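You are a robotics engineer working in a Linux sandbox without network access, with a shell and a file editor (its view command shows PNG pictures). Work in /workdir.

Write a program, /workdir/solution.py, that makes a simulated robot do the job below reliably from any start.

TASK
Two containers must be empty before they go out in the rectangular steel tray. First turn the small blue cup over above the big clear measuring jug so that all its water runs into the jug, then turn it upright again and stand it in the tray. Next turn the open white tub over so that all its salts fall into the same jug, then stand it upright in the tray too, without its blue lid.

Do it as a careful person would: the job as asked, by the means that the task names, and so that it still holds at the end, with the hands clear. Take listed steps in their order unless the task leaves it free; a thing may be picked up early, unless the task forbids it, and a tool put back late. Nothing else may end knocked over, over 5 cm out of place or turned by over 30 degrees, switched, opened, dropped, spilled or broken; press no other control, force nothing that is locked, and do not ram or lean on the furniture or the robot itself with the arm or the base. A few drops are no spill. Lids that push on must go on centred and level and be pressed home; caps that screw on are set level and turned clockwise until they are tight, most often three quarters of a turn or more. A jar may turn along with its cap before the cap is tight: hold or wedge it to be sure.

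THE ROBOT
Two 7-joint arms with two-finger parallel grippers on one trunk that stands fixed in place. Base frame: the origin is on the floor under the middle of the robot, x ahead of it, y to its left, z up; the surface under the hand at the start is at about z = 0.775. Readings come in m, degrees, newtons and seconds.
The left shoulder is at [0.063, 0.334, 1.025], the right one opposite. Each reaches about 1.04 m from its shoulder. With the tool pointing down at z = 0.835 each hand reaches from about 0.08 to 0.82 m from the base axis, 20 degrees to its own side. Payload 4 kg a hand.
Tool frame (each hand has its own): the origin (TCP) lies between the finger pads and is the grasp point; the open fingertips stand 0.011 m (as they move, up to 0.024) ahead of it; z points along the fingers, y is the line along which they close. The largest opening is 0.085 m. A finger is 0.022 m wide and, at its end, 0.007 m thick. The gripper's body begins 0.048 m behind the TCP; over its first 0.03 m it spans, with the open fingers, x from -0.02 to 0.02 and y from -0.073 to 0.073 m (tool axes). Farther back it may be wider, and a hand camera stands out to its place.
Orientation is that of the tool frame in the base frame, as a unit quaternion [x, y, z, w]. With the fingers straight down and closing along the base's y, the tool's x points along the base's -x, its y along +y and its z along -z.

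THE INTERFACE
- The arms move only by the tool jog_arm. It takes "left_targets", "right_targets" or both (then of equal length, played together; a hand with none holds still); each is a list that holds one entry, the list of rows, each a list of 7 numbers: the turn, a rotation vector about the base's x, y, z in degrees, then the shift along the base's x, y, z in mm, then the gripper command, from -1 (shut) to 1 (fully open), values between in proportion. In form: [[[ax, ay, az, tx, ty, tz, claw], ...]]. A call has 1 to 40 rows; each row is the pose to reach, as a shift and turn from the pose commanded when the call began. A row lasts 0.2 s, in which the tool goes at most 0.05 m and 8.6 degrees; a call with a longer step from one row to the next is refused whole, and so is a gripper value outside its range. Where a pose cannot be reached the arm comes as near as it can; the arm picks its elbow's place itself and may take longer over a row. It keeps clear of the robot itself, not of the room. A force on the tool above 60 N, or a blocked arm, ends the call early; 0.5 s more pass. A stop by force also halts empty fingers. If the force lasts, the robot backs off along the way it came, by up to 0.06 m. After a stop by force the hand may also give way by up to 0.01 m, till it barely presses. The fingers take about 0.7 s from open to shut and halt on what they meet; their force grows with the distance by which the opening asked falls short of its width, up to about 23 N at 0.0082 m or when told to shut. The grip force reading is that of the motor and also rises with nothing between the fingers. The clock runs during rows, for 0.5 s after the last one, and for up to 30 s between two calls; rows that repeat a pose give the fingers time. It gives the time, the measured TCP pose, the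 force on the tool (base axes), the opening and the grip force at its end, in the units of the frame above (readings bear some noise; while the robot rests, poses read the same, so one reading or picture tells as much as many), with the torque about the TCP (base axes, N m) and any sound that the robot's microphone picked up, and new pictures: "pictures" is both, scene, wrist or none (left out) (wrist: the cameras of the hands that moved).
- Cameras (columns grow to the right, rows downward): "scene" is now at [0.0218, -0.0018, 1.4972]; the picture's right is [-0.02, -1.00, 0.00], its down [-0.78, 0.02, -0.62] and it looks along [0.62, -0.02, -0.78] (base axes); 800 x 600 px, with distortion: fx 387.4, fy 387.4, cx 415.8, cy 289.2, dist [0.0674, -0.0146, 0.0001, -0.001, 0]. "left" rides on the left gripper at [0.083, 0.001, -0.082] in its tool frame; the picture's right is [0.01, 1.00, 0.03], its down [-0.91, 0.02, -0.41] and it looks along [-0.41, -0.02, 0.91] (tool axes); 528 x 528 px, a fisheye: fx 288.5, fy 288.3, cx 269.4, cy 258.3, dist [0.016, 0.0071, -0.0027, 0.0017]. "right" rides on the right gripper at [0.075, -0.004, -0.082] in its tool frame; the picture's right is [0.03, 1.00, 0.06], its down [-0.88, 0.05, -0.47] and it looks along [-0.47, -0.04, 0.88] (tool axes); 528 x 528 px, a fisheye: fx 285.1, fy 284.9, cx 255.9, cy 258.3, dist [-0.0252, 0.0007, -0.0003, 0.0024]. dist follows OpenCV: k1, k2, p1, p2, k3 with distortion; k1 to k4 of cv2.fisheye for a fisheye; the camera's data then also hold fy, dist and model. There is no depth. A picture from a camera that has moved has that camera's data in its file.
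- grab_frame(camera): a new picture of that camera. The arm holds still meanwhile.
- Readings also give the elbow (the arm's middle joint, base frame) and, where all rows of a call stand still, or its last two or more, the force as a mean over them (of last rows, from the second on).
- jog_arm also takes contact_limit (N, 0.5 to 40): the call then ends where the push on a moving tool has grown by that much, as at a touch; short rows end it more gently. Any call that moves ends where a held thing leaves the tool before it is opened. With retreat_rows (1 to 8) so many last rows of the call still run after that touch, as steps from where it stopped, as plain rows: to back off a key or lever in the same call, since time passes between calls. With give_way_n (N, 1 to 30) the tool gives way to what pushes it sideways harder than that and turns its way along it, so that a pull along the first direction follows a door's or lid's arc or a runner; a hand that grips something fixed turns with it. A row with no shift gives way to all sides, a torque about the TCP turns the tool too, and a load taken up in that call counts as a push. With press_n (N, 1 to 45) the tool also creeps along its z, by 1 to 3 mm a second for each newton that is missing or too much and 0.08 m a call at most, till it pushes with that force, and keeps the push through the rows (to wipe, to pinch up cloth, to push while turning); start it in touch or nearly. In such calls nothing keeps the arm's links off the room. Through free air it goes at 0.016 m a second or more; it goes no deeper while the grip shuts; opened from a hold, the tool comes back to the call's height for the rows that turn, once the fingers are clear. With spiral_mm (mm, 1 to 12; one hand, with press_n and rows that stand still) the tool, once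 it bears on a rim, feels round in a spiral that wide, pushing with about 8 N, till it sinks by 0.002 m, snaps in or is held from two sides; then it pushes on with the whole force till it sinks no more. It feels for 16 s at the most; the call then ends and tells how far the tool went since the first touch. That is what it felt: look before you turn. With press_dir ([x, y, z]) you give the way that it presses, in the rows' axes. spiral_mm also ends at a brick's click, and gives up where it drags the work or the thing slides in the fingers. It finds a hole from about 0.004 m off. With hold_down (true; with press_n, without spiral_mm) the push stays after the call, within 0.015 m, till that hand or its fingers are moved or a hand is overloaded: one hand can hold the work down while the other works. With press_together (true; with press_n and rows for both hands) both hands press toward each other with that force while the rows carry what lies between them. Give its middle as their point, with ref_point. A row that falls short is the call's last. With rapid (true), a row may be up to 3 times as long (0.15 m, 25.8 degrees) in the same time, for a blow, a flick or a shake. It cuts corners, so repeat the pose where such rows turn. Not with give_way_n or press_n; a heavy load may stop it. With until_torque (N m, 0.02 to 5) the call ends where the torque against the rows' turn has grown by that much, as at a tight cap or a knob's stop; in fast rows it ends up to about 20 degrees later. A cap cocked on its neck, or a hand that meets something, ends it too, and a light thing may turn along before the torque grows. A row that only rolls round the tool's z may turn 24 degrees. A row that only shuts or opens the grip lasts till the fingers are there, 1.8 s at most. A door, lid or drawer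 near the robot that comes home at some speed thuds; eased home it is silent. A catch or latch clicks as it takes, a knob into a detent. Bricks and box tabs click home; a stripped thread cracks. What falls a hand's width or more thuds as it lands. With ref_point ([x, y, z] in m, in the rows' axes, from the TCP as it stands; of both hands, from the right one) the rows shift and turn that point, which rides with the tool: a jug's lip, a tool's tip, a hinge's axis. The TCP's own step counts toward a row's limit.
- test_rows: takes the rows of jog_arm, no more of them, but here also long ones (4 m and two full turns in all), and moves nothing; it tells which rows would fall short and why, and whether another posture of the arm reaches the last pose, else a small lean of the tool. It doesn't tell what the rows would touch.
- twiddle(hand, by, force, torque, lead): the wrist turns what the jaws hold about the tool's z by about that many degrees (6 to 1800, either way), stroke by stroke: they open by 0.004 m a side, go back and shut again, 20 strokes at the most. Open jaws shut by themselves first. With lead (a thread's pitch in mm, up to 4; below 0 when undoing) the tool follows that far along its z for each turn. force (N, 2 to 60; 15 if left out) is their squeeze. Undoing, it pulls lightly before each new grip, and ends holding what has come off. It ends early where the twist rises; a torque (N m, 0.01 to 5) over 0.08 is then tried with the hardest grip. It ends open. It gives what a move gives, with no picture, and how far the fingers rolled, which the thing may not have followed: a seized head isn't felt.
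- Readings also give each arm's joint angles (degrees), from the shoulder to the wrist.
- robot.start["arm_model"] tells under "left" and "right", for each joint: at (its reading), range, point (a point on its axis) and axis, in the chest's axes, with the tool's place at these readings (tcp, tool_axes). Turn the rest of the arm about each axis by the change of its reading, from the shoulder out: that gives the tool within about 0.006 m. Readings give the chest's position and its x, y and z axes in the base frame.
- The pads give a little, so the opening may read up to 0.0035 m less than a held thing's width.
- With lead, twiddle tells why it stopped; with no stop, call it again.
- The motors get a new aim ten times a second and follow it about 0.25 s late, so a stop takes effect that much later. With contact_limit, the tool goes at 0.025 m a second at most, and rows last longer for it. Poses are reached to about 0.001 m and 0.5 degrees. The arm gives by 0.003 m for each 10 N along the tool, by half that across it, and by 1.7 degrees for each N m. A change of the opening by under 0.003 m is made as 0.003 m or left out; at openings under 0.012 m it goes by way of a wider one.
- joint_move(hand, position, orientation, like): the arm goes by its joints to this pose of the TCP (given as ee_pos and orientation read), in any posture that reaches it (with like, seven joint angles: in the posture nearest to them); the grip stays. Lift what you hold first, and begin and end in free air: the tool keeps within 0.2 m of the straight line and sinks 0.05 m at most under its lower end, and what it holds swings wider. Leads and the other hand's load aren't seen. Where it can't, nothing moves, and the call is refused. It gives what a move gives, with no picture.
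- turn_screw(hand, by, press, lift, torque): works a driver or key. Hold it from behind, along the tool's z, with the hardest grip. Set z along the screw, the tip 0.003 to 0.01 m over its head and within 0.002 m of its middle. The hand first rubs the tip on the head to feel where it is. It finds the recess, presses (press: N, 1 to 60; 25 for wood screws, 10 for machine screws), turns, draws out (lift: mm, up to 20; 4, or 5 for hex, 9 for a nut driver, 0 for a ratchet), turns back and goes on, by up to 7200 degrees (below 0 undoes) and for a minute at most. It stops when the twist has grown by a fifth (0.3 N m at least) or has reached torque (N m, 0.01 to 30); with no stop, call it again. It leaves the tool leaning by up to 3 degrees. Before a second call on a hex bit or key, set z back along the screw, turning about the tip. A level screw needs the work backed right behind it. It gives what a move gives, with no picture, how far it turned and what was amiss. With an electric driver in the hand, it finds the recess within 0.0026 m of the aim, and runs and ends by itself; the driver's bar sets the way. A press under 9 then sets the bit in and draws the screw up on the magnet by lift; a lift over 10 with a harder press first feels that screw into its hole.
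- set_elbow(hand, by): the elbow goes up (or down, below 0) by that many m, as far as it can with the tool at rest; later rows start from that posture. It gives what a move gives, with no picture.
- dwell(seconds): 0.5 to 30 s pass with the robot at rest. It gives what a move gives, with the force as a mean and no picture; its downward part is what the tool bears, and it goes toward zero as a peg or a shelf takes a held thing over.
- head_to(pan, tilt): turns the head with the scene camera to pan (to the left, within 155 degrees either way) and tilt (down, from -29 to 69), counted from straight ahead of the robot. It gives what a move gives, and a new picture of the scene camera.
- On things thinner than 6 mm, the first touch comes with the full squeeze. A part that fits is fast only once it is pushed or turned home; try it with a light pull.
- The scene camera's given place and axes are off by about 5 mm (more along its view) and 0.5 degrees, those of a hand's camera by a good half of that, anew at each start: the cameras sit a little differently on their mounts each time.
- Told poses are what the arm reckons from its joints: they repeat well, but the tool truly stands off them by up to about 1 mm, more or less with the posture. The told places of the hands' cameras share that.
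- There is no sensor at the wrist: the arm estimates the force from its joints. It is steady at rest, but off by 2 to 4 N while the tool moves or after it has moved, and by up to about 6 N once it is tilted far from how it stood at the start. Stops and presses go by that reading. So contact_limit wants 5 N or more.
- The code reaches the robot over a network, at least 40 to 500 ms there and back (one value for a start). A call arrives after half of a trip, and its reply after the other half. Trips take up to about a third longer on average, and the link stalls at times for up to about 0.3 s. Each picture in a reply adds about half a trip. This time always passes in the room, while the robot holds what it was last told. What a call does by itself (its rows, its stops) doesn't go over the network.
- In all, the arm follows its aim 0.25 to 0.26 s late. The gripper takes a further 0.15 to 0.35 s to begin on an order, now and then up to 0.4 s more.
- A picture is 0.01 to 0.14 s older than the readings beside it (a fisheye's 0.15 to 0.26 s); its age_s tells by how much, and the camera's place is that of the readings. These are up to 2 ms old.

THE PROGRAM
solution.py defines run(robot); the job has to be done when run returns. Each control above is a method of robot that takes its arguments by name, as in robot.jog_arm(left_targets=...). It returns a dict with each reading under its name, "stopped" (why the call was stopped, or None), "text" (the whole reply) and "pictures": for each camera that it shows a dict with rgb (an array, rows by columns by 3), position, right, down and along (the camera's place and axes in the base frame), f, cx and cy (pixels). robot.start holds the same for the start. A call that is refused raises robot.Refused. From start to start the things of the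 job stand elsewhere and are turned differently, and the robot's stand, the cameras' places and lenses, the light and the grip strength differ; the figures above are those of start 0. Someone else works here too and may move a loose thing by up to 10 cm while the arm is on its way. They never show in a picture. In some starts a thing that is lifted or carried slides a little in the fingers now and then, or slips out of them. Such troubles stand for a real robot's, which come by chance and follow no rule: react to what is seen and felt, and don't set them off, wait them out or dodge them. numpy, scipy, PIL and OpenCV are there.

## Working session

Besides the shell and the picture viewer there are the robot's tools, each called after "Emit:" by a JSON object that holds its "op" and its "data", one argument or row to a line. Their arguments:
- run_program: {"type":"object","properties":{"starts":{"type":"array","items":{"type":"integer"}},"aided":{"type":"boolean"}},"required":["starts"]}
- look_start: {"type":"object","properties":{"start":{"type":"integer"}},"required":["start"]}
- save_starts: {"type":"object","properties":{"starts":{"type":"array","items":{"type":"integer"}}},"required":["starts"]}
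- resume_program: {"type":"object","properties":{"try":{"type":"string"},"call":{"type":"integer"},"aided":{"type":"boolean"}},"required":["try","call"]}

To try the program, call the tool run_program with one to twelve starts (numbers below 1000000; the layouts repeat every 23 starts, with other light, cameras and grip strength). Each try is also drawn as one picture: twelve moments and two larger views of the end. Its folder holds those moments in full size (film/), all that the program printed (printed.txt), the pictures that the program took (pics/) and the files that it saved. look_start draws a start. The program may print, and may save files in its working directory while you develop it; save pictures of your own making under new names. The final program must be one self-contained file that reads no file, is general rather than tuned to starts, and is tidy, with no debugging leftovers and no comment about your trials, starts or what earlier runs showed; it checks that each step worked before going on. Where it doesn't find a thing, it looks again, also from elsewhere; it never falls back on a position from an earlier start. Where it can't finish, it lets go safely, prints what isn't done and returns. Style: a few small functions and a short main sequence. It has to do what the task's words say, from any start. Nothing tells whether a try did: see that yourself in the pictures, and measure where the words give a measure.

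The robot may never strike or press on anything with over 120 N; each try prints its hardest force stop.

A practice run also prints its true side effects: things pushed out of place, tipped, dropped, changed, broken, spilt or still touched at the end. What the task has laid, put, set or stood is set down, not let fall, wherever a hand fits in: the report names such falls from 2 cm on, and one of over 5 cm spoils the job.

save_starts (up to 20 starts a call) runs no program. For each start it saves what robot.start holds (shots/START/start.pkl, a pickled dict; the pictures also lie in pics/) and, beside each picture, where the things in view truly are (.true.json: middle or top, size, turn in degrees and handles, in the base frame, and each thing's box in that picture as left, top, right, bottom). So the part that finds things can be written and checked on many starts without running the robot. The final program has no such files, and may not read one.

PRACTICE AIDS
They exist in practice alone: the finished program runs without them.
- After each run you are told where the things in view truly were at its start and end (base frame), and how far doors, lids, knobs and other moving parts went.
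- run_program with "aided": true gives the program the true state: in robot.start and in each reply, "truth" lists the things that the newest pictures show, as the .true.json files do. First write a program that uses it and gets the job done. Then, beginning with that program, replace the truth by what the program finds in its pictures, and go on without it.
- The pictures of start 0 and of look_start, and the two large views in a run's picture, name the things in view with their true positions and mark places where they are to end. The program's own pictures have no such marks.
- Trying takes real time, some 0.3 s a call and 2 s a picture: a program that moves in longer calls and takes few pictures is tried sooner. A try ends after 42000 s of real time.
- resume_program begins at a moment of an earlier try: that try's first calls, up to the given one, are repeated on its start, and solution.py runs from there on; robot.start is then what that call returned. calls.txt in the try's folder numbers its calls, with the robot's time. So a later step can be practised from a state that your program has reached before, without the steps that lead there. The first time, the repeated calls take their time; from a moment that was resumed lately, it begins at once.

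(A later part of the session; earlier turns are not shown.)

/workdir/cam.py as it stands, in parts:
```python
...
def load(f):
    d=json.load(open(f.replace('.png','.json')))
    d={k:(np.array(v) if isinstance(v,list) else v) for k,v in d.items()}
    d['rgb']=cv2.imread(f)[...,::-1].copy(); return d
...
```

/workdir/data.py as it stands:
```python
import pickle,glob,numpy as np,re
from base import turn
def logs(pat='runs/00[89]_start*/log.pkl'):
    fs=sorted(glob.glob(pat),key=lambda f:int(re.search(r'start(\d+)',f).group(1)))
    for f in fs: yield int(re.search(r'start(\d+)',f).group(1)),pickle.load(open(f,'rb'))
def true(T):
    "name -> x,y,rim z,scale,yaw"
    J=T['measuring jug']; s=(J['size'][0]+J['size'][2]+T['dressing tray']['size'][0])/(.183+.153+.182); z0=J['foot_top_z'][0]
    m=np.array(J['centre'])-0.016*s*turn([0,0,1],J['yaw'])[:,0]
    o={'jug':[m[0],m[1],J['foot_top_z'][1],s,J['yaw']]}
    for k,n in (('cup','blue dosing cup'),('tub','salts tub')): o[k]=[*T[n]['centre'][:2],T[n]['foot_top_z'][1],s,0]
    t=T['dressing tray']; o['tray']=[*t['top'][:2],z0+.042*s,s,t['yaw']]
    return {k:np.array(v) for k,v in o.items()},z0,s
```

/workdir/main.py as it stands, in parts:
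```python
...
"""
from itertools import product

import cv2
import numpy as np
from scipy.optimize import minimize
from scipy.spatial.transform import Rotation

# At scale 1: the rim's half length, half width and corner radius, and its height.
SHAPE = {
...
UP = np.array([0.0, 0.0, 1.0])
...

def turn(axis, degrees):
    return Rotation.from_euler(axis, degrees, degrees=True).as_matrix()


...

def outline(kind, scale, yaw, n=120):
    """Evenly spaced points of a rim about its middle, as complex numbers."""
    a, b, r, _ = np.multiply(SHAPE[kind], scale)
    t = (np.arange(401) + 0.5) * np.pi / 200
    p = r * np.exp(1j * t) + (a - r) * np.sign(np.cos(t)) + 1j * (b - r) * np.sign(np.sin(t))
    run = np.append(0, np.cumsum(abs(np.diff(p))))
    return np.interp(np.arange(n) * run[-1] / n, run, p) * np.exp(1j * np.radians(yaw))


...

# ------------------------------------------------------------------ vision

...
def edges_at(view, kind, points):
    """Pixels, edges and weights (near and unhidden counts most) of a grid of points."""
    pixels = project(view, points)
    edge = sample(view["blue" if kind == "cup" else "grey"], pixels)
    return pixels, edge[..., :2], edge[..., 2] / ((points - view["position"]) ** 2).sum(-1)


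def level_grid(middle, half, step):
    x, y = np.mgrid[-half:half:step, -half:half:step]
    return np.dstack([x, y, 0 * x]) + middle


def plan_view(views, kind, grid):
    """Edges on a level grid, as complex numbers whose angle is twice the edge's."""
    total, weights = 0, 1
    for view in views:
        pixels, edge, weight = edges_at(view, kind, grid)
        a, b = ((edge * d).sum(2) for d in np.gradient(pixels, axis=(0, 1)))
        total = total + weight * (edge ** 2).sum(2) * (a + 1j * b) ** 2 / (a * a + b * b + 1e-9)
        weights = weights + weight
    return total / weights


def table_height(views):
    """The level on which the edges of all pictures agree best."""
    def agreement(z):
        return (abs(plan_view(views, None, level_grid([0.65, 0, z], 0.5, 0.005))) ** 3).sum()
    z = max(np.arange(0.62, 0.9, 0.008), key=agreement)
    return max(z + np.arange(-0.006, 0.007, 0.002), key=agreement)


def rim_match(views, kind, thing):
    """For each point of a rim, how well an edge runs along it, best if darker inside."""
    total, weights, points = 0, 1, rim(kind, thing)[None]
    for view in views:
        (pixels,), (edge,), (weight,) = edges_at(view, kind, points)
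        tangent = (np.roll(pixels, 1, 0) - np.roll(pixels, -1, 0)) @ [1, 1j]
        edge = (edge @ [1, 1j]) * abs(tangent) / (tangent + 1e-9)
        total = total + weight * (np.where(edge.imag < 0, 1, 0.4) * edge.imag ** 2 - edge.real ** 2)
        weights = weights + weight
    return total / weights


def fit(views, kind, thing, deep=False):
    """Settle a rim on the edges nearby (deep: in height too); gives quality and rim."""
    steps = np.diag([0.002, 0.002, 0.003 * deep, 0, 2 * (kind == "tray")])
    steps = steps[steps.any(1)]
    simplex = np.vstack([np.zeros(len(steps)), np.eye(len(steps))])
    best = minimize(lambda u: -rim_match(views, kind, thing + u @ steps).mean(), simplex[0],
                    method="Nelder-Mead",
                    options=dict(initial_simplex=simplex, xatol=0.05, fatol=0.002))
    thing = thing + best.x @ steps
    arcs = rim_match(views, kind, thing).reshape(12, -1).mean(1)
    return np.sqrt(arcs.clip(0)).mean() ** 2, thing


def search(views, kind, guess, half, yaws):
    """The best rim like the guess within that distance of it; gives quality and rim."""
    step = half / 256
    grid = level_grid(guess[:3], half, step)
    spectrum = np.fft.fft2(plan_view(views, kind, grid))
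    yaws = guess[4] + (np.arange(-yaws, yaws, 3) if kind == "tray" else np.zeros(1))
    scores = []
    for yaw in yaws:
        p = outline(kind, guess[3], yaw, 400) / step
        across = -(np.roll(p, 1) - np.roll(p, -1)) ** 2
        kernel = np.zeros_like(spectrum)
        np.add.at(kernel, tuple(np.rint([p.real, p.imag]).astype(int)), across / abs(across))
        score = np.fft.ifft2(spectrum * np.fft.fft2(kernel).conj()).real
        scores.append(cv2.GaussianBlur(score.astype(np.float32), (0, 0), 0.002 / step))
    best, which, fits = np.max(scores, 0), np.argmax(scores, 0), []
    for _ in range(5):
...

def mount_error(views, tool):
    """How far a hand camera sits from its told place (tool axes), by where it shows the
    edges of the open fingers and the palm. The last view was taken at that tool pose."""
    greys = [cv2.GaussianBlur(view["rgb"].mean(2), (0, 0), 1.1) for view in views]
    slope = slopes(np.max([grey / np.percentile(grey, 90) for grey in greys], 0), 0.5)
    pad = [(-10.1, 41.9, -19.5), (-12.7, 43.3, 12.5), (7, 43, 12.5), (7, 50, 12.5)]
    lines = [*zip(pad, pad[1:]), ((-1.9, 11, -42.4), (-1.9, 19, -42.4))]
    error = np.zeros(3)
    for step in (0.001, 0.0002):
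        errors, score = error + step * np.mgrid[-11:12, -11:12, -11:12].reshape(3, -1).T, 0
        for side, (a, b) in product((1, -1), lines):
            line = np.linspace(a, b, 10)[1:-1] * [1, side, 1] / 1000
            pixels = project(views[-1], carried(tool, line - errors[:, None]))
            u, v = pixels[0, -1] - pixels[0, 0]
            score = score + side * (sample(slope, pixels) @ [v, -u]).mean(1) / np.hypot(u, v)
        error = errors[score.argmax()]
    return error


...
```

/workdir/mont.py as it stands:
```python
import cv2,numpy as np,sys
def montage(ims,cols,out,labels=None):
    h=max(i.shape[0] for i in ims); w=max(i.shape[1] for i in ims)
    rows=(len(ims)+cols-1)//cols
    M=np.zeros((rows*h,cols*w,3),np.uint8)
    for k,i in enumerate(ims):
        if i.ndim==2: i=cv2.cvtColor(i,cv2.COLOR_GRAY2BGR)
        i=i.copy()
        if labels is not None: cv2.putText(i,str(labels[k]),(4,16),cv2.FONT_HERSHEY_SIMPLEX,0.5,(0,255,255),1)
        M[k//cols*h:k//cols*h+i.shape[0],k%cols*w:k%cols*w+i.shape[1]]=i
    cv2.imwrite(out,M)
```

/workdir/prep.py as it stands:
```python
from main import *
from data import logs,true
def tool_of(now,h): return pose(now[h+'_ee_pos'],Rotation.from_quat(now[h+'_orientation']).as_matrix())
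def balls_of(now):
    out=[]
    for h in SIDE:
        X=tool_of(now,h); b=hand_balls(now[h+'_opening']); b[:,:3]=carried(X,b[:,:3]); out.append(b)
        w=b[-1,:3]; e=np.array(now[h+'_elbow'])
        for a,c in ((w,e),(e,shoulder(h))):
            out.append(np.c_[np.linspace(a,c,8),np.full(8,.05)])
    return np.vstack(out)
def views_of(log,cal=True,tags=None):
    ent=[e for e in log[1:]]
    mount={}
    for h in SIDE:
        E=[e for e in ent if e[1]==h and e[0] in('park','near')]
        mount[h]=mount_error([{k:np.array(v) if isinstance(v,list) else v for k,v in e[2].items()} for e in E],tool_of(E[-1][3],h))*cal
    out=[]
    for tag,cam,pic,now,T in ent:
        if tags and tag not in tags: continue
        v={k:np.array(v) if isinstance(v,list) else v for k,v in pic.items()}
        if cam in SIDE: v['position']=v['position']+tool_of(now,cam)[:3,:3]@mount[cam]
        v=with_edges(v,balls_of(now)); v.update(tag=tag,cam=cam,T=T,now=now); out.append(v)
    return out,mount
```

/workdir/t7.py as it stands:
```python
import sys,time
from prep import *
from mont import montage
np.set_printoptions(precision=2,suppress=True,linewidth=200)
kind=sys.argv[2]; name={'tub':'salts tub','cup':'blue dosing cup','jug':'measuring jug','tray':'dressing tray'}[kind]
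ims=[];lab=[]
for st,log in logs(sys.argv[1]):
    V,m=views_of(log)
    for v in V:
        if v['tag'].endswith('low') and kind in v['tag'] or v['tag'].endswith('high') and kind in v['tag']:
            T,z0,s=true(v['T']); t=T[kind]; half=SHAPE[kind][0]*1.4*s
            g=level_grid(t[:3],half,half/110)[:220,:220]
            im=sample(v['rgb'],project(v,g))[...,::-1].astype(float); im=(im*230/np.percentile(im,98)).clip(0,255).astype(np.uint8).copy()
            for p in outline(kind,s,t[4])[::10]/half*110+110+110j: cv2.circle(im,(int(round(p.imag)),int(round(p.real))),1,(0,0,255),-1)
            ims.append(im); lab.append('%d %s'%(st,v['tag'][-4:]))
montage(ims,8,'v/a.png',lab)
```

View /workdir/v/a.png

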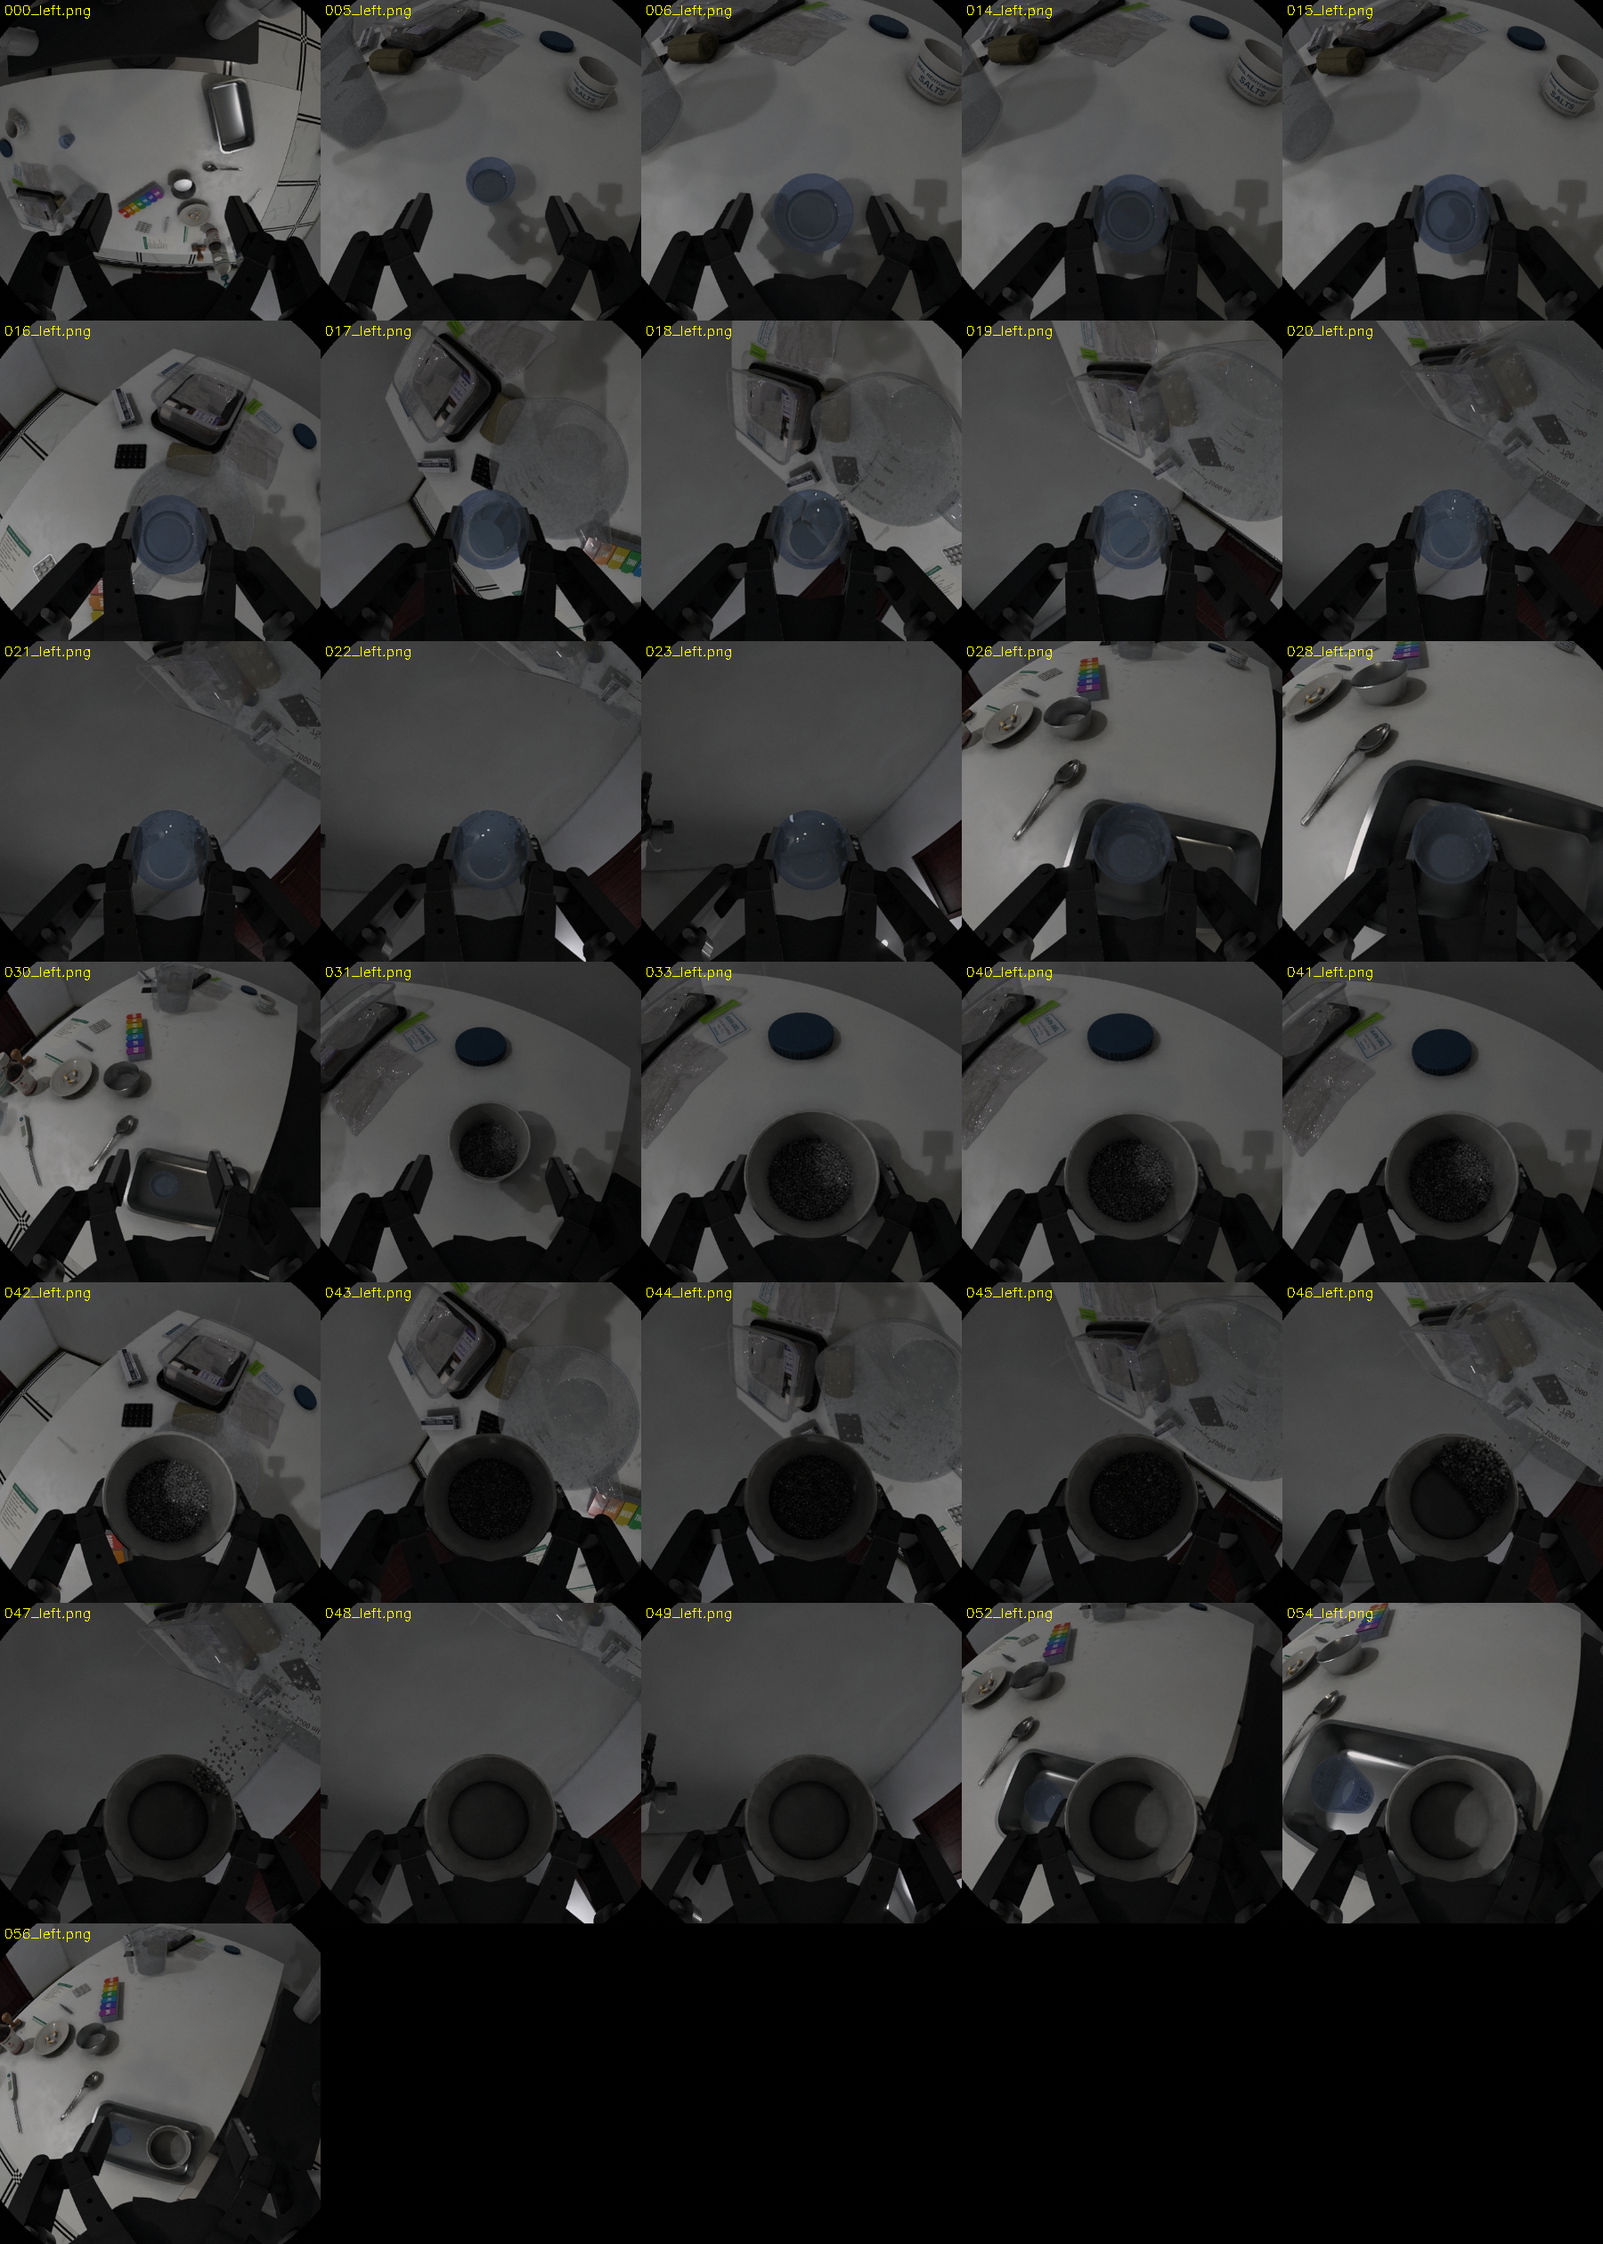

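```bash
cd /workdir && python3 - <<'EOF'
import pickle
s=pickle.load(open('shots/0/start.pkl','rb'))
m=s['arm_model']['left']
print(m if not isinstance(m,dict) else {k:v for k,v in m.items()})
EOF
cut -c1-170 runs/004_start0/printed.txt | head -70; df -h . | tail -1; du -sh runs
```

```text
{'at': [33.3, 0.42, 4.33, 76.94, 0.03, 102.67, 151.11], 'range': [[-175.0, 175.0], [-126.0, 126.0], [-175.0, 175.0], [2.0, 145.0], [-175.0, 175.0], [-117.0, 117.0], [-175.0, 175.0]], 'point': [[0.06, 0.33, -0.1284], [0.063, 0.3345, 0.0], [0.0677, 0.339, 0.2104], [0.0659, 0.3325, 0.4207], [0.2408, 0.2284, 0.4664], [0.3311, 0.1782, 0.4895], [0.331, 0.1783, 0.3221]], 'axis': [[0.0, 0.0, -1.0], [0.549, 0.8358, 0.0], [0.0061, -0.004, 1.0], [0.4843, 0.8749, 0.0006], [0.8536, -0.4727, 0.2189], [0.4842, 0.8749, 0.0011], [0.0001, 0.0012, -1.0]], 'slides': [False, False, False, False, False, False, False], 'tcp': [0.3311, 0.1784, 0.18], 'tool_axes': [[-1.0, 0.0013, -0.0001], [0.0013, 1.0, 0.0012], [0.0001, 0.0012, -1.0]]}
left t=17.8 err 0.0004 [34.8, 38.3, -17.6, 126.6, 2.1, -30.6, 13.4] 0.0851 0.1 [0.0, -1.0, -2.8]
left t=19.6 err 0.0002 [38.1, 47.9, -15.3, 119.9, 1.4, -33.3, 15.0] 0.0851 0.2 [-1.1, -0.9, -1.3]
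left t=21.1 err 0.0011 [37.9, 47.9, -15.4, 119.8, 1.5, -33.2, 15.0] 0.0491 0.0 [-0.5, -0.1, -0.1]
left t=22.5 err 0.0006 [37.6, 48.0, -15.7, 120.2, 1.8, -34.0, 14.8] 0.0452 0.1 [-0.8, -0.7, -2.5]
left t=23.8 err 0.0004 [38.4, 47.8, -15.2, 120.0, 0.7, -33.5, 14.9] 0.0439 7.9 [-0.7, -1.4, -1.6]
left t=25.2 err 0.0009 [37.2, 48.1, -15.9, 120.1, 2.5, -33.9, 14.9] 0.0432 12.2 [-1.4, -0.3, -1.4]
left t=26.6 err 0.0009 [38.3, 47.8, -15.2, 119.8, 1.1, -33.2, 15.0] 0.0428 20.8 [-1.4, -0.7, -1.0]
lip [np.float64(0.042), np.float64(0.044), np.float64(0.045), np.float64(0.047), np.float64(0.05), np.float64(0.053), np.float64(0.056), np.float64(0.058), np.float64(0.0
left t=28.1 err 0.0009 [37.9, 43.3, -15.8, 120.0, 0.5, -29.0, 14.5] 0.0428 20.9 [-2.1, -0.4, -0.9]
left t=33.1 err 0.0005 [2.0, 49.1, -43.8, 79.7, 11.8, 18.7, 28.6] 0.0428 20.2 [-1.1, -1.0, -0.9]
left t=39.2 err 0.0011 [12.8, 57.4, -50.3, 47.8, 32.0, 55.0, 93.1] 0.0416 18.3 [0.3, -0.5, -2.0]
50 [{'name': 'blue dosing cup', 'centre': [0.7, -0.126, 0.988], 'size': [0.047, 0.045, 0.045], 'yaw': 112.0, 'tilt': 53, 'foot_top_z': [0.953, 1.023]}] [("left joints all
left t=41.9 err 0.0018 [6.4, 56.7, -56.7, 61.5, 38.9, 38.3, 115.4] 0.0416 18.2 [-0.1, -2.3, -2.2]
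70 [{'name': 'blue dosing cup', 'centre': [0.695, -0.144, 0.994], 'size': [0.047, 0.045, 0.045], 'yaw': 86.0, 'tilt': 73, 'foot_top_z': [0.962, 1.027]}] [("left joints al
left t=44.3 err 0.0017 [-1.1, 57.1, -57.7, 78.0, 48.0, 12.7, 124.0] 0.0416 18.7 [-0.3, -2.0, -0.8]
90 [{'name': 'blue dosing cup', 'centre': [0.689, -0.146, 0.996], 'size': [0.047, 0.045, 0.045], 'yaw': 71.0, 'tilt': 92, 'foot_top_z': [0.968, 1.024]}] [("left joints al
left t=46.4 err 0.0005 [1.5, 53.8, -42.2, 88.3, 51.3, -16.4, 125.4] 0.0416 18.7 [-1.5, -1.4, -2.0]
105 [{'name': 'blue dosing cup', 'centre': [0.682, -0.147, 0.995], 'size': [0.047, 0.045, 0.045], 'yaw': 63.0, 'tilt': 108, 'foot_top_z': [0.962, 1.028]}] [("left joints 
left t=48.6 err 0.0007 [3.2, 53.3, -35.4, 93.8, 45.6, -36.8, 138.0] 0.0416 18.1 [-0.4, -3.8, -1.0]
120 [{'name': 'blue dosing cup', 'centre': [0.675, -0.144, 1.026], 'size': [0.047, 0.045, 0.045], 'yaw': 58.0, 'tilt': 122, 'foot_top_z': [0.991, 1.061]}] [("left joints 
left t=50.7 err 0.0004 [3.7, 57.0, -33.6, 95.6, 44.8, -54.1, 149.6] 0.0416 17.8 [-0.6, -3.9, -1.0]
135 [{'name': 'blue dosing cup', 'centre': [0.669, -0.141, 1.055], 'size': [0.047, 0.045, 0.045], 'yaw': 54.0, 'tilt': 137, 'foot_top_z': [1.02, 1.091]}] [("left joints a
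left t=53.0 err 0.0005 [4.7, 62.6, -33.7, 94.3, 45.5, -69.2, 161.3] 0.0416 18.3 [-0.3, -3.2, -1.5]
150 [{'name': 'blue dosing cup', 'centre': [0.663, -0.137, 1.082], 'size': [0.047, 0.045, 0.045], 'yaw': 54.0, 'tilt': 152, 'foot_top_z': [1.049, 1.115]}] [("left joints 
left t=61.7 err 0.0007 [1.8, 49.5, -45.1, 79.2, 16.8, 19.7, 24.1] 0.0412 17.2 [-0.8, -0.5, -1.5]
left t=66.0 err 0.0000 [-96.5, 69.4, -79.0, 128.2, 34.6, 34.3, 62.8] 0.0403 15.9 [-0.2, -0.8, -0.8]
left t=67.6 err 0.0009 [-94.1, 73.2, -70.3, 129.1, 40.6, 28.2, 64.1] 0.0403 15.8 [-0.3, -1.3, -0.4]
STOP stopped in row 10 (left hand): the force on the tool changed by as much as was asked; the commanded pose now lies on the row's line, as far along as the tool got
left t=70.3 err 0.0057 [-92.9, 73.8, -67.8, 129.0, 42.1, 26.7, 64.1] 0.0403 16.4 [-2.1, -0.2, -0.1]
clock: 70.3
left_ee_pos: [0.3812, 0.3785, 0.8017]
left_orientation: [0.793, -0.456, 0.35, 0.203]
left_contact_force: [-2.1, -0.2, -0.1]
left_torque: [-0.22, -0.42, 0.09]
left_opening: 0.0403
left_grip_force: 16.4
left_joint angles: [-92.9, 73.8, -67.8, 129.0, 42.1, 26.7, 64.1]
left_elbow: [0.031, 0. [0.38079754 0.37890576 0.806     ]
left t=71.8 err 0.0001 [-93.2, 74.0, -67.7, 129.2, 42.4, 26.3, 64.4] 0.0596 0.1 [-1.0, -0.7, -0.2]
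left t=74.7 err 0.0016 [-102.6, 59.4, -99.4, 119.9, 18.6, 50.8, 59.8] 0.0596 0.1 [-1.0, -1.4, -1.9]
left t=80.8 err 0.0013 [72.5, 47.2, 3.0, 92.5, -39.1, -9.2, 29.9] 0.0851 0.0 [-1.0, -1.0, -0.9]
left t=82.6 err 0.0009 [71.6, 56.1, 2.4, 84.8, -37.9, -10.7, 29.0] 0.0851 0.1 [-0.7, -0.6, -1.5]
left t=84.1 err 0.0008 [71.5, 55.8, 2.6, 84.5, -37.9, -9.3, 29.2] 0.0785 0.1 [-2.2, -2.1, -3.0]
left t=85.5 err 0.0007 [71.7, 56.1, 2.6, 84.5, -38.0, -10.1, 29.0] 0.0743 0.1 [-0.3, -0.3, -1.5]
left t=86.8 err 0.0010 [71.8, 56.1, 2.7, 84.6, -38.1, -10.2, 29.0] 0.0724 17.3 [0.0, -0.9, -0.8]
left t=87.7 err 0.0009 [71.5, 56.0, 2.4, 84.7, -37.9, -10.3, 29.0] 0.0724 17.9 [0.4, -0.5, -0.9]
left t=89.1 err 0.0007 [71.8, 56.1, 2.7, 84.6, -38.1, -10.1, 29.0] 0.0724 22.5 [0.4, -0.8, -1.1]
lip [np.float64(0.05), np.float64(0.053), np.float64(0.056), np.float64(0.058), np.float64(0.061), np.float64(0.062), np.float64(0.064), np.float64(0.065), np.float64(0.0
left t=90.8 err 0.0005 [73.4, 52.9, 5.9, 84.7, -39.2, -6.0, 29.2] 0.0724 22.5 [-1.1, -1.8, -0.7]
left t=97.6 err 0.0008 [18.5, 41.0, -8.8, 79.8, -49.3, 28.1, 74.6] 0.0724 22.2 [-1.0, -1.6, -1.5]
left t=103.8 err 0.0009 [26.6, 51.6, -4.0, 45.1, -17.2, 55.1, 116.1] 0.072 22.7 [-1.1, -0.2, -0.7]
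50 [{'name': 'salts tub', 'centre': [0.717, -0.121, 0.99], 'size': [0.074, 0.074, 0.059], 'yaw': 105.0, 'tilt': 48, 'foot_top_z': [0.938, 1.042]}] [("left joints allow a 
left t=106.5 err 0.0016 [20.7, 48.4, -16.9, 59.3, -15.6, 36.1, 147.8] 0.072 22.9 [-1.0, -0.6, -1.4]
70 [{'name': 'salts tub', 'centre': [0.711, -0.144, 0.995], 'size': [0.074, 0.074, 0.059], 'yaw': 81.0, 'tilt': 68, 'foot_top_z': [0.945, 1.045]}] [("left joints allow a 
left t=109.0 err 0.0011 [4.4, 52.0, -43.7, 77.0, -5.6, 9.9, 169.6] 0.072 22.4 [-0.7, -0.6, -2.2]
90 [{'name': 'salts tub', 'centre': [0.698, -0.148, 0.997], 'size': [0.074, 0.074, 0.059], 'yaw': 67.0, 'tilt': 88, 'foot_top_z': [0.954, 1.039]}] [("left joints allow a 
left t=111.0 err 0.0011 [-4.3, 60.5, -57.0, 87.3, 18.5, -8.9, 167.7] 0.072 22.3 [-0.7, -3.5, -3.8]
105 [{'name': 'salts tub', 'centre': [0.689, -0.148, 0.998], 'size': [0.074, 0.074, 0.059], 'yaw': 61.0, 'tilt': 103, 'foot_top_z': [0.951, 1.045]}] [("left joints allow 
left t=113.2 err 0.0012 [-6.7, 62.3, -56.2, 93.7, 37.4, -25.8, 161.0] 0.072 21.9 [-0.2, -2.4, 0.1]
120 [{'name': 'salts tub', 'centre': [0.676, -0.142, 1.029], 'size': [0.074, 0.074, 0.059], 'yaw': 57.0, 'tilt': 118, 'foot_top_z': [0.98, 1.079]}] [("left joints allow a
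left t=115.3 err 0.0008 [-2.9, 61.9, -45.6, 96.6, 45.5, -48.8, 159.4] 0.072 22.4 [-1.6, -1.6, -0.7]
135 [{'name': 'salts tub', 'centre': [0.666, -0.136, 1.059], 'size': [0.074, 0.074, 0.059], 'yaw': 55.0, 'tilt': 134, 'foot_top_z': [1.009, 1.108]}] [("left joints allow 
left t=117.4 err 0.0013 [3.2, 62.7, -35.8, 96.2, 45.8, -68.8, 163.7] 0.072 22.0 [-2.0, -3.2, -1.3]
150 [{'name': 'salts tub', 'centre': [0.656, -0.132, 1.087], 'size': [0.074, 0.074, 0.059], 'yaw': 57.0, 'tilt': 148, 'foot_top_z': [1.041, 1.133]}] [("left joints allow 
left t=126.0 err 0.0007 [-0.5, 48.9, -46.4, 79.6, 15.5, 20.5, 26.2] 0.072 21.1 [-0.3, -1.0, -0.5]
left t=130.5 err 0.0010 [-109.3, 69.2, -84.1, 141.0, 38.4, 34.4, 59.0] 0.072 21.6 [-1.4, -1.6, -1.4]
left t=132.1 err 0.0003 [-105.9, 72.4, -71.8, 142.1, 48.1, 27.3, 59.7] 0.072 22.4 [-0.5, -1.1, -0.5]
STOP stopped in row 6 (left hand): the force on the tool changed by as much as was asked; the commanded pose now lies on the row's line, as far along as the tool got
left t=134.1 err 0.0133 [-105.3, 72.8, -69.9, 142.1, 49.4, 26.2, 59.7] 0.072 21.5 [-0.6, -1.6, -3.5]
clock: 134.1
/dev/vda        252G  2.4G   79G   3% /
847M	runs
```

```bash
cd /workdir && python3 t7.py 'runs/00[89]_start*/log.pkl' cup
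```

```text
(no output)
```

View /workdir/v/a.png

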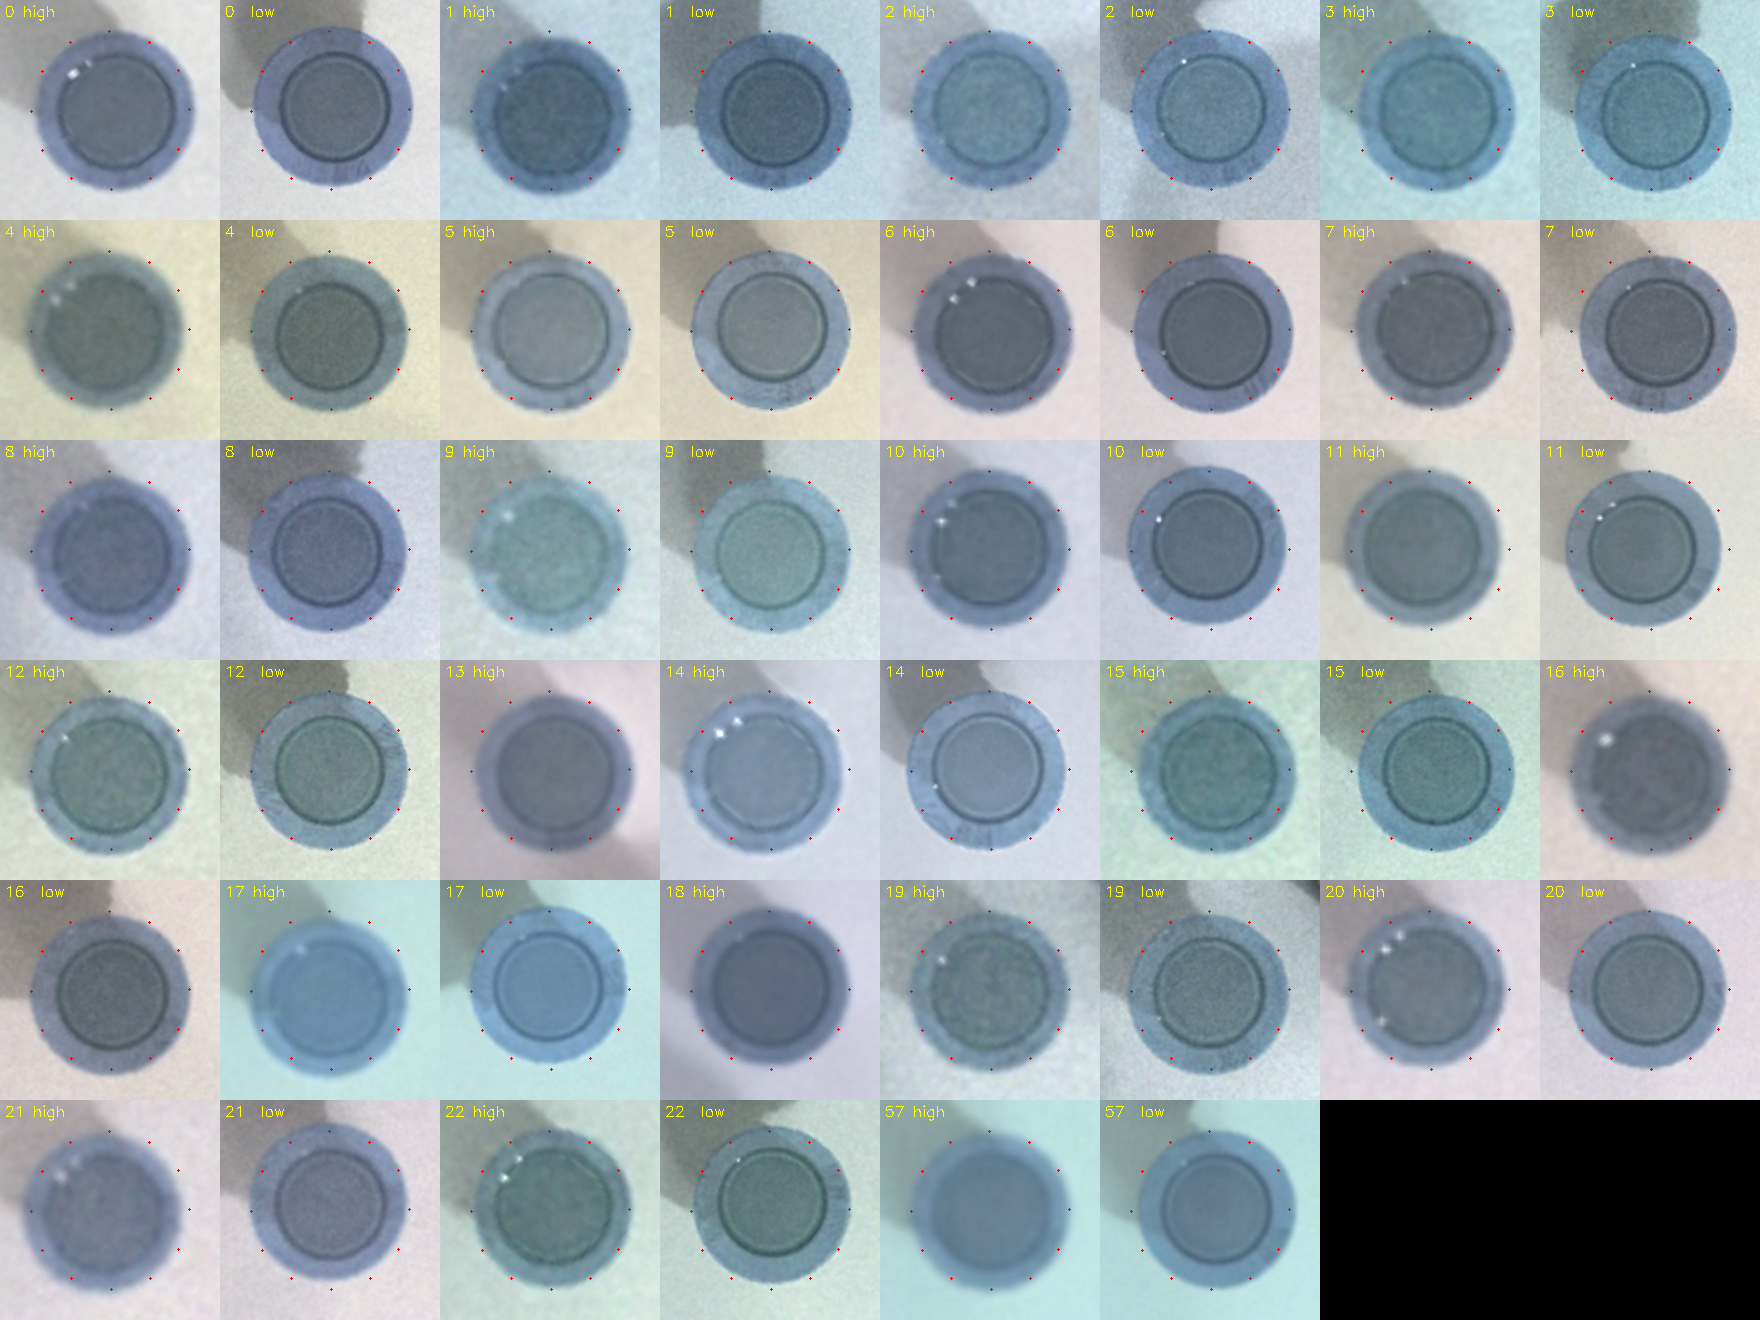

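```bash
cd /workdir && cp main.py main_old.py && python3 - <<'EOF'
s=open('main.py').read()
a=s.index('# At scale 1'); b=s.index('SIDE = ')
s=s[:a]+'''# At scale 1: a rim's half length, half width and corner radius, and its height.
SHAPE = {
    "cup": (0.0228, 0.0228, 0.0228, 0.045),
    "tub": (0.037, 0.037, 0.037, 0.0595),
    "jug": (0.063, 0.063, 0.063, 0.153),
    "tray": (0.1051, 0.0576, 0.0236, 0.042),
}
# The edges that show in a picture: how far inside the rim and how far under it they run.
EDGES = {
    "cup": [(0, 0)],
    "tub": [(0.0025, 0), (0.003, 0.054)],
    "jug": [(0, 0)],
    "tray": [(0, 0), (0.005, 0)],
}
TABLE_HEIGHT, TRAY_FLOOR = 0.775, 0.004
'''+s[b:]
a=s.index('def outline'); b=s.index('# ------------------------------------------------------------------ vision')
s=s[:a]+'''@cache
def outline(kind, inset, n):
    """Evenly spaced points of a rim at scale 1, as complex numbers."""
    a, b, r, _ = np.subtract(SHAPE[kind], inset)
    t = (np.arange(401) + 0.5) * np.pi / 200
    p = r * np.exp(1j * t) + (a - r) * np.sign(np.cos(t)) + 1j * (b - r) * np.sign(np.sin(t))
    run = np.append(0, np.cumsum(abs(np.diff(p))))
    return np.interp(np.arange(n) * run[-1] / n, run, p)


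def rim(kind, thing, inset=0, drop=0, n=120):
    p = outline(kind, inset, n) * np.exp(1j * np.radians(thing[4]))
    return thing[:3] + thing[3] * np.column_stack([p.real, p.imag, np.full(n, -drop)])


'''+s[b:]
a=s.index('def rim_match'); b=s.index('def mount_error')
s=s[:a]+'''def rim_match(views, kind, thing):
    """For each point of a rim, how well edges run along it, best if darker inside."""
    total, weights = 0, 1
    points = np.array([rim(kind, thing, *edge) for edge in EDGES[kind]])
    for view in views:
        pixels, edge, weight = edges_at(view, kind, points)
        tangent = (np.roll(pixels, 1, 1) - np.roll(pixels, -1, 1)) @ [1, 1j]
        edge = (edge @ [1, 1j]) * abs(tangent) / (tangent + 1e-9)
        match = np.where(edge.imag < 0, 1, 0.4) * edge.imag ** 2 - edge.real ** 2
        total, weights = total + weight * match, weights + weight
    return (total / weights).mean(0)


def fit(views, kind, thing, deep=False):
    """Settle a rim on the edges nearby (deep: in height too); gives quality and thing."""
    steps = np.diag([0.002, 0.002, 0.003 * deep, 0, 2 * (kind == "tray")])
    steps = steps[steps.any(1)]
    simplex = np.vstack([np.zeros(len(steps)), np.eye(len(steps))])
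    best = minimize(lambda u: -rim_match(views, kind, thing + u @ steps).mean(), simplex[0],
                    method="Nelder-Mead",
                    options=dict(initial_simplex=simplex, xatol=0.05, fatol=0.002))
    thing = thing + best.x @ steps
    arcs = rim_match(views, kind, thing).reshape(12, -1).mean(1)
    return np.sqrt(arcs.clip(0)).mean() ** 2, thing


def candidates(views, kind, guess, within):
    """The likeliest places within that distance of a guess, by correlation in plan view."""
    step = (within + SHAPE[kind][0]) / 250
    grid = level_grid(guess[:3], 512, step)
    spectra = [fft2(plan_view(views, kind, grid - drop * guess[3] * UP))
               for _, drop in EDGES[kind]]
    yaws = guess[4] + (np.arange(-90, 90, 3) if kind == "tray" else np.zeros(1))
    scores = []
    for yaw in yaws:
        total = 0
        for spectrum, (inset, _) in zip(spectra, EDGES[kind]):
            p = outline(kind, inset, 400) * np.exp(1j * np.radians(yaw)) * guess[3] / step
            across, kernel = -(np.roll(p, 1) - np.roll(p, -1)) ** 2, np.zeros_like(spectrum)
            np.add.at(kernel, tuple(np.rint([p.real, p.imag]).astype(int)), across / abs(across))
            total = total + spectrum * fft2(kernel).conj()
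        scores.append(cv2.GaussianBlur(ifft2(total).real, (0, 0), 1.2))
    best, which = np.max(scores, 0), np.argmax(scores, 0)
    best[apart(grid, guess) > within] = -np.inf
    for _ in range(6):
        peak = np.unravel_index(best.argmax(), best.shape)
        best[apart(grid, grid[peak]) < 8 * step] = -np.inf
        yield np.array([*grid[peak], guess[3], yaws[which[peak]]])


def search(views, kind, guess, within):
    fits = (fit(views, kind, thing) for thing in [guess, *candidates(views, kind, guess, within)])
    return max(fits, key=itemgetter(0))


'''+s[b:]
s=s.replace('''def level_grid(middle, half, step):
    x, y = np.mgrid[-half:half:step, -half:half:step]
''','''def level_grid(middle, n, step):
    x, y = (np.mgrid[:n, :n] - n // 2) * step
''').replace('level_grid([0.65, 0, z], 0.5, 0.005)','level_grid([0.65, 0, z], 200, 0.005)')
s=s.replace('''        weights = weights + weight
    return total / weights


def table''','''        weights = weights + weight
    return (total / weights).astype(np.complex64)


def table''')
s=s.replace('from itertools import product\n','from functools import cache\nfrom itertools import product\nfrom operator import itemgetter\n').replace('from scipy.optimize','from scipy.fft import fft2, ifft2\nfrom scipy.optimize')
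s=s.replace('def turn(axis','''def apart(a, b):
    """Distance as seen from above."""
    return np.linalg.norm(a[..., :2] - b[..., :2], axis=-1)


def turn(axis''')
open('main.py','w').write(s)
EOF
python3 --version
cat > t6.py <<'EOF'
import sys,time
from prep import *
np.set_printoptions(precision=1,suppress=True)
def margins(V,k,g,within,t):
    F=[fit(V,k,c) for c in candidates(V,k,g,within)]
    good=max([(q,apart(th,t)) for q,th in F if apart(th,t)<.015],default=(0,.0999)); bad=max([q for q,th in F if apart(th,t)>=.015],default=0)
    return ' %s %.2f/%.2f e%4.1f'%(k,good[0],bad,1000*good[1])
if __name__=='__main__':
  for st,log in logs(sys.argv[1]):
    T,z0,s=true([e for e in log[1:] if e[0]=='near'][-1][4])
    t0=time.time(); V,m=views_of(log,tags=('park','near')); t1=time.time()
    z=table_height(V); t2=time.time(); sg=z/TABLE_HEIGHT
    line='%2d dz %5.1f ds %5.1f%% |'%(st,1000*(z-z0),100*(sg/s-1))
    for k in SHAPE: line+=margins(V,k,np.array([.55,0,z+SHAPE[k][3]*sg,sg,0]),.58,T[k])
    print(line,'t %.1f %.1f %.1f'%(t1-t0,t2-t1,time.time()-t2),flush=True)
EOF
(python3 t6.py 'runs/010_start*/log.pkl' > a.txt &  python3 t6.py 'runs/009_start*/log.pkl' > b.txt; wait); cat a.txt b.txt
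```

```text
Python 3.13.15
24 dz   2.0 ds   0.6% | cup 0.48/0.16 e 1.9 tub 0.14/0.19 e 1.1 jug 0.18/0.05 e 0.5 tray 0.31/0.16 e 3.0 t 1.0 3.9 6.4
26 dz   0.0 ds   0.3% | cup 0.54/0.12 e 1.5 tub 0.21/0.17 e 3.9 jug 0.20/0.06 e 1.1 tray 0.36/0.25 e 1.7 t 1.1 3.7 6.1
27 dz   1.0 ds  -1.2% | cup 0.60/0.17 e 1.6 tub 0.26/0.08 e 1.0 jug 0.09/0.05 e 1.2 tray 0.25/0.15 e 1.6 t 1.0 3.5 6.0
28 dz   2.0 ds   0.5% | cup 0.55/0.18 e 1.1 tub 0.17/0.17 e 2.0 jug 0.20/0.09 e 1.0 tray 0.32/0.21 e 2.5 t 1.0 3.9 5.9
29 dz  -1.0 ds  -0.2% | cup 0.48/0.13 e 0.5 tub 0.25/0.12 e 2.2 jug 0.20/0.06 e 2.9 tray 0.27/0.15 e 2.6 t 0.9 3.5 5.9
30 dz   0.0 ds   0.0% | cup 0.63/0.16 e 1.5 tub 0.23/0.15 e 0.9 jug 0.17/0.07 e 1.5 tray 0.31/0.18 e 1.5 t 0.9 4.0 5.8
33 dz   2.0 ds  -0.2% | cup 0.52/0.14 e 1.0 tub 0.30/0.11 e 1.3 jug 0.20/0.05 e 1.7 tray 0.30/0.15 e 1.1 t 1.0 3.8 5.9
34 dz   3.0 ds  -0.5% | cup 0.50/0.19 e 0.8 tub 0.31/0.13 e 1.4 jug 0.13/0.06 e 0.5 tray 0.28/0.14 e 2.5 t 1.0 4.0 6.4
36 dz  -1.0 ds  -1.7% | cup 0.54/0.18 e 2.5 tub 0.17/0.13 e 2.1 jug 0.20/0.05 e 2.3 tray 0.31/0.20 e 2.9 t 1.0 3.8 6.6
37 dz   1.0 ds   1.1% | cup 0.59/0.16 e 0.7 tub 0.27/0.12 e 1.0 jug 0.16/0.07 e 2.0 tray 0.25/0.14 e 1.4 t 1.0 3.9 7.6
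38 dz   1.0 ds   0.6% | cup 0.60/0.19 e 0.7 tub 0.30/0.11 e 1.5 jug 0.16/0.07 e 0.3 tray 0.32/0.20 e 1.4 t 1.8 6.9 8.3
42 dz  -1.0 ds  -1.5% | cup 0.54/0.15 e 1.9 tub 0.27/0.13 e 3.4 jug 0.19/0.07 e 6.6 tray 0.29/0.19 e 5.1 t 1.5 3.9 6.3
12 dz   2.0 ds   0.8% | cup 0.60/0.13 e 1.8 tub 0.12/0.07 e13.5 jug 0.14/0.05 e 1.9 tray 0.32/0.20 e 2.5 t 1.0 2.5 4.6
13 dz  -3.0 ds  -1.9% | cup 0.54/0.15 e 1.9 tub 0.14/0.14 e 1.2 jug 0.17/0.06 e 2.5 tray 0.31/0.18 e 5.3 t 0.8 2.6 4.5
14 dz   1.0 ds   1.1% | cup 0.53/0.23 e 0.9 tub 0.15/0.14 e 2.2 jug 0.11/0.05 e 3.0 tray 0.26/0.14 e 5.6 t 0.9 2.4 4.8
15 dz   1.0 ds   0.6% | cup 0.45/0.13 e 5.5 tub 0.21/0.15 e 4.3 jug 0.13/0.06 e 3.4 tray 0.29/0.12 e 1.9 t 0.8 2.4 4.4
16 dz   0.0 ds  -0.4% | cup 0.53/0.15 e 0.3 tub 0.16/0.12 e 1.2 jug 0.23/0.07 e 1.4 tray 0.38/0.22 e 1.0 t 0.7 2.3 4.2
17 dz   3.0 ds  -1.3% | cup 0.60/0.15 e 5.3 tub 0.21/0.14 e 4.8 jug 0.26/0.05 e 2.5 tray 0.31/0.20 e 0.8 t 0.7 2.4 4.3
18 dz  -2.0 ds  -0.8% | cup 0.59/0.19 e 1.9 tub 0.24/0.13 e 1.5 jug 0.17/0.07 e 1.0 tray 0.29/0.19 e 2.0 t 0.8 2.5 4.6
19 dz   5.0 ds  -0.7% | cup 0.36/0.18 e 2.4 tub 0.20/0.13 e 2.2 jug 0.16/0.06 e 2.0 tray 0.27/0.15 e 3.2 t 0.8 2.5 4.1
20 dz  -2.0 ds   0.3% | cup 0.71/0.19 e 0.2 tub 0.21/0.14 e 1.8 jug 0.24/0.05 e 0.6 tray 0.33/0.16 e 1.2 t 0.7 2.2 4.2
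21 dz   5.0 ds  -0.3% | cup 0.47/0.21 e 2.2 tub 0.24/0.14 e 1.2 jug 0.14/0.06 e 1.6 tray 0.23/0.15 e 3.2 t 0.8 2.3 4.2
22 dz  -3.0 ds  -0.2% | cup 0.47/0.20 e 2.8 tub 0.15/0.15 e 5.3 jug 0.22/0.06 e 3.7 tray 0.29/0.15 e 1.8 t 0.7 2.4 4.5
57 dz   3.0 ds  -0.5% | cup 0.44/0.20 e 3.0 tub 0.29/0.13 e 2.5 jug 0.12/0.06 e 2.2 tray 0.26/0.14 e 3.6 t 0.8 2.9 4.8
```

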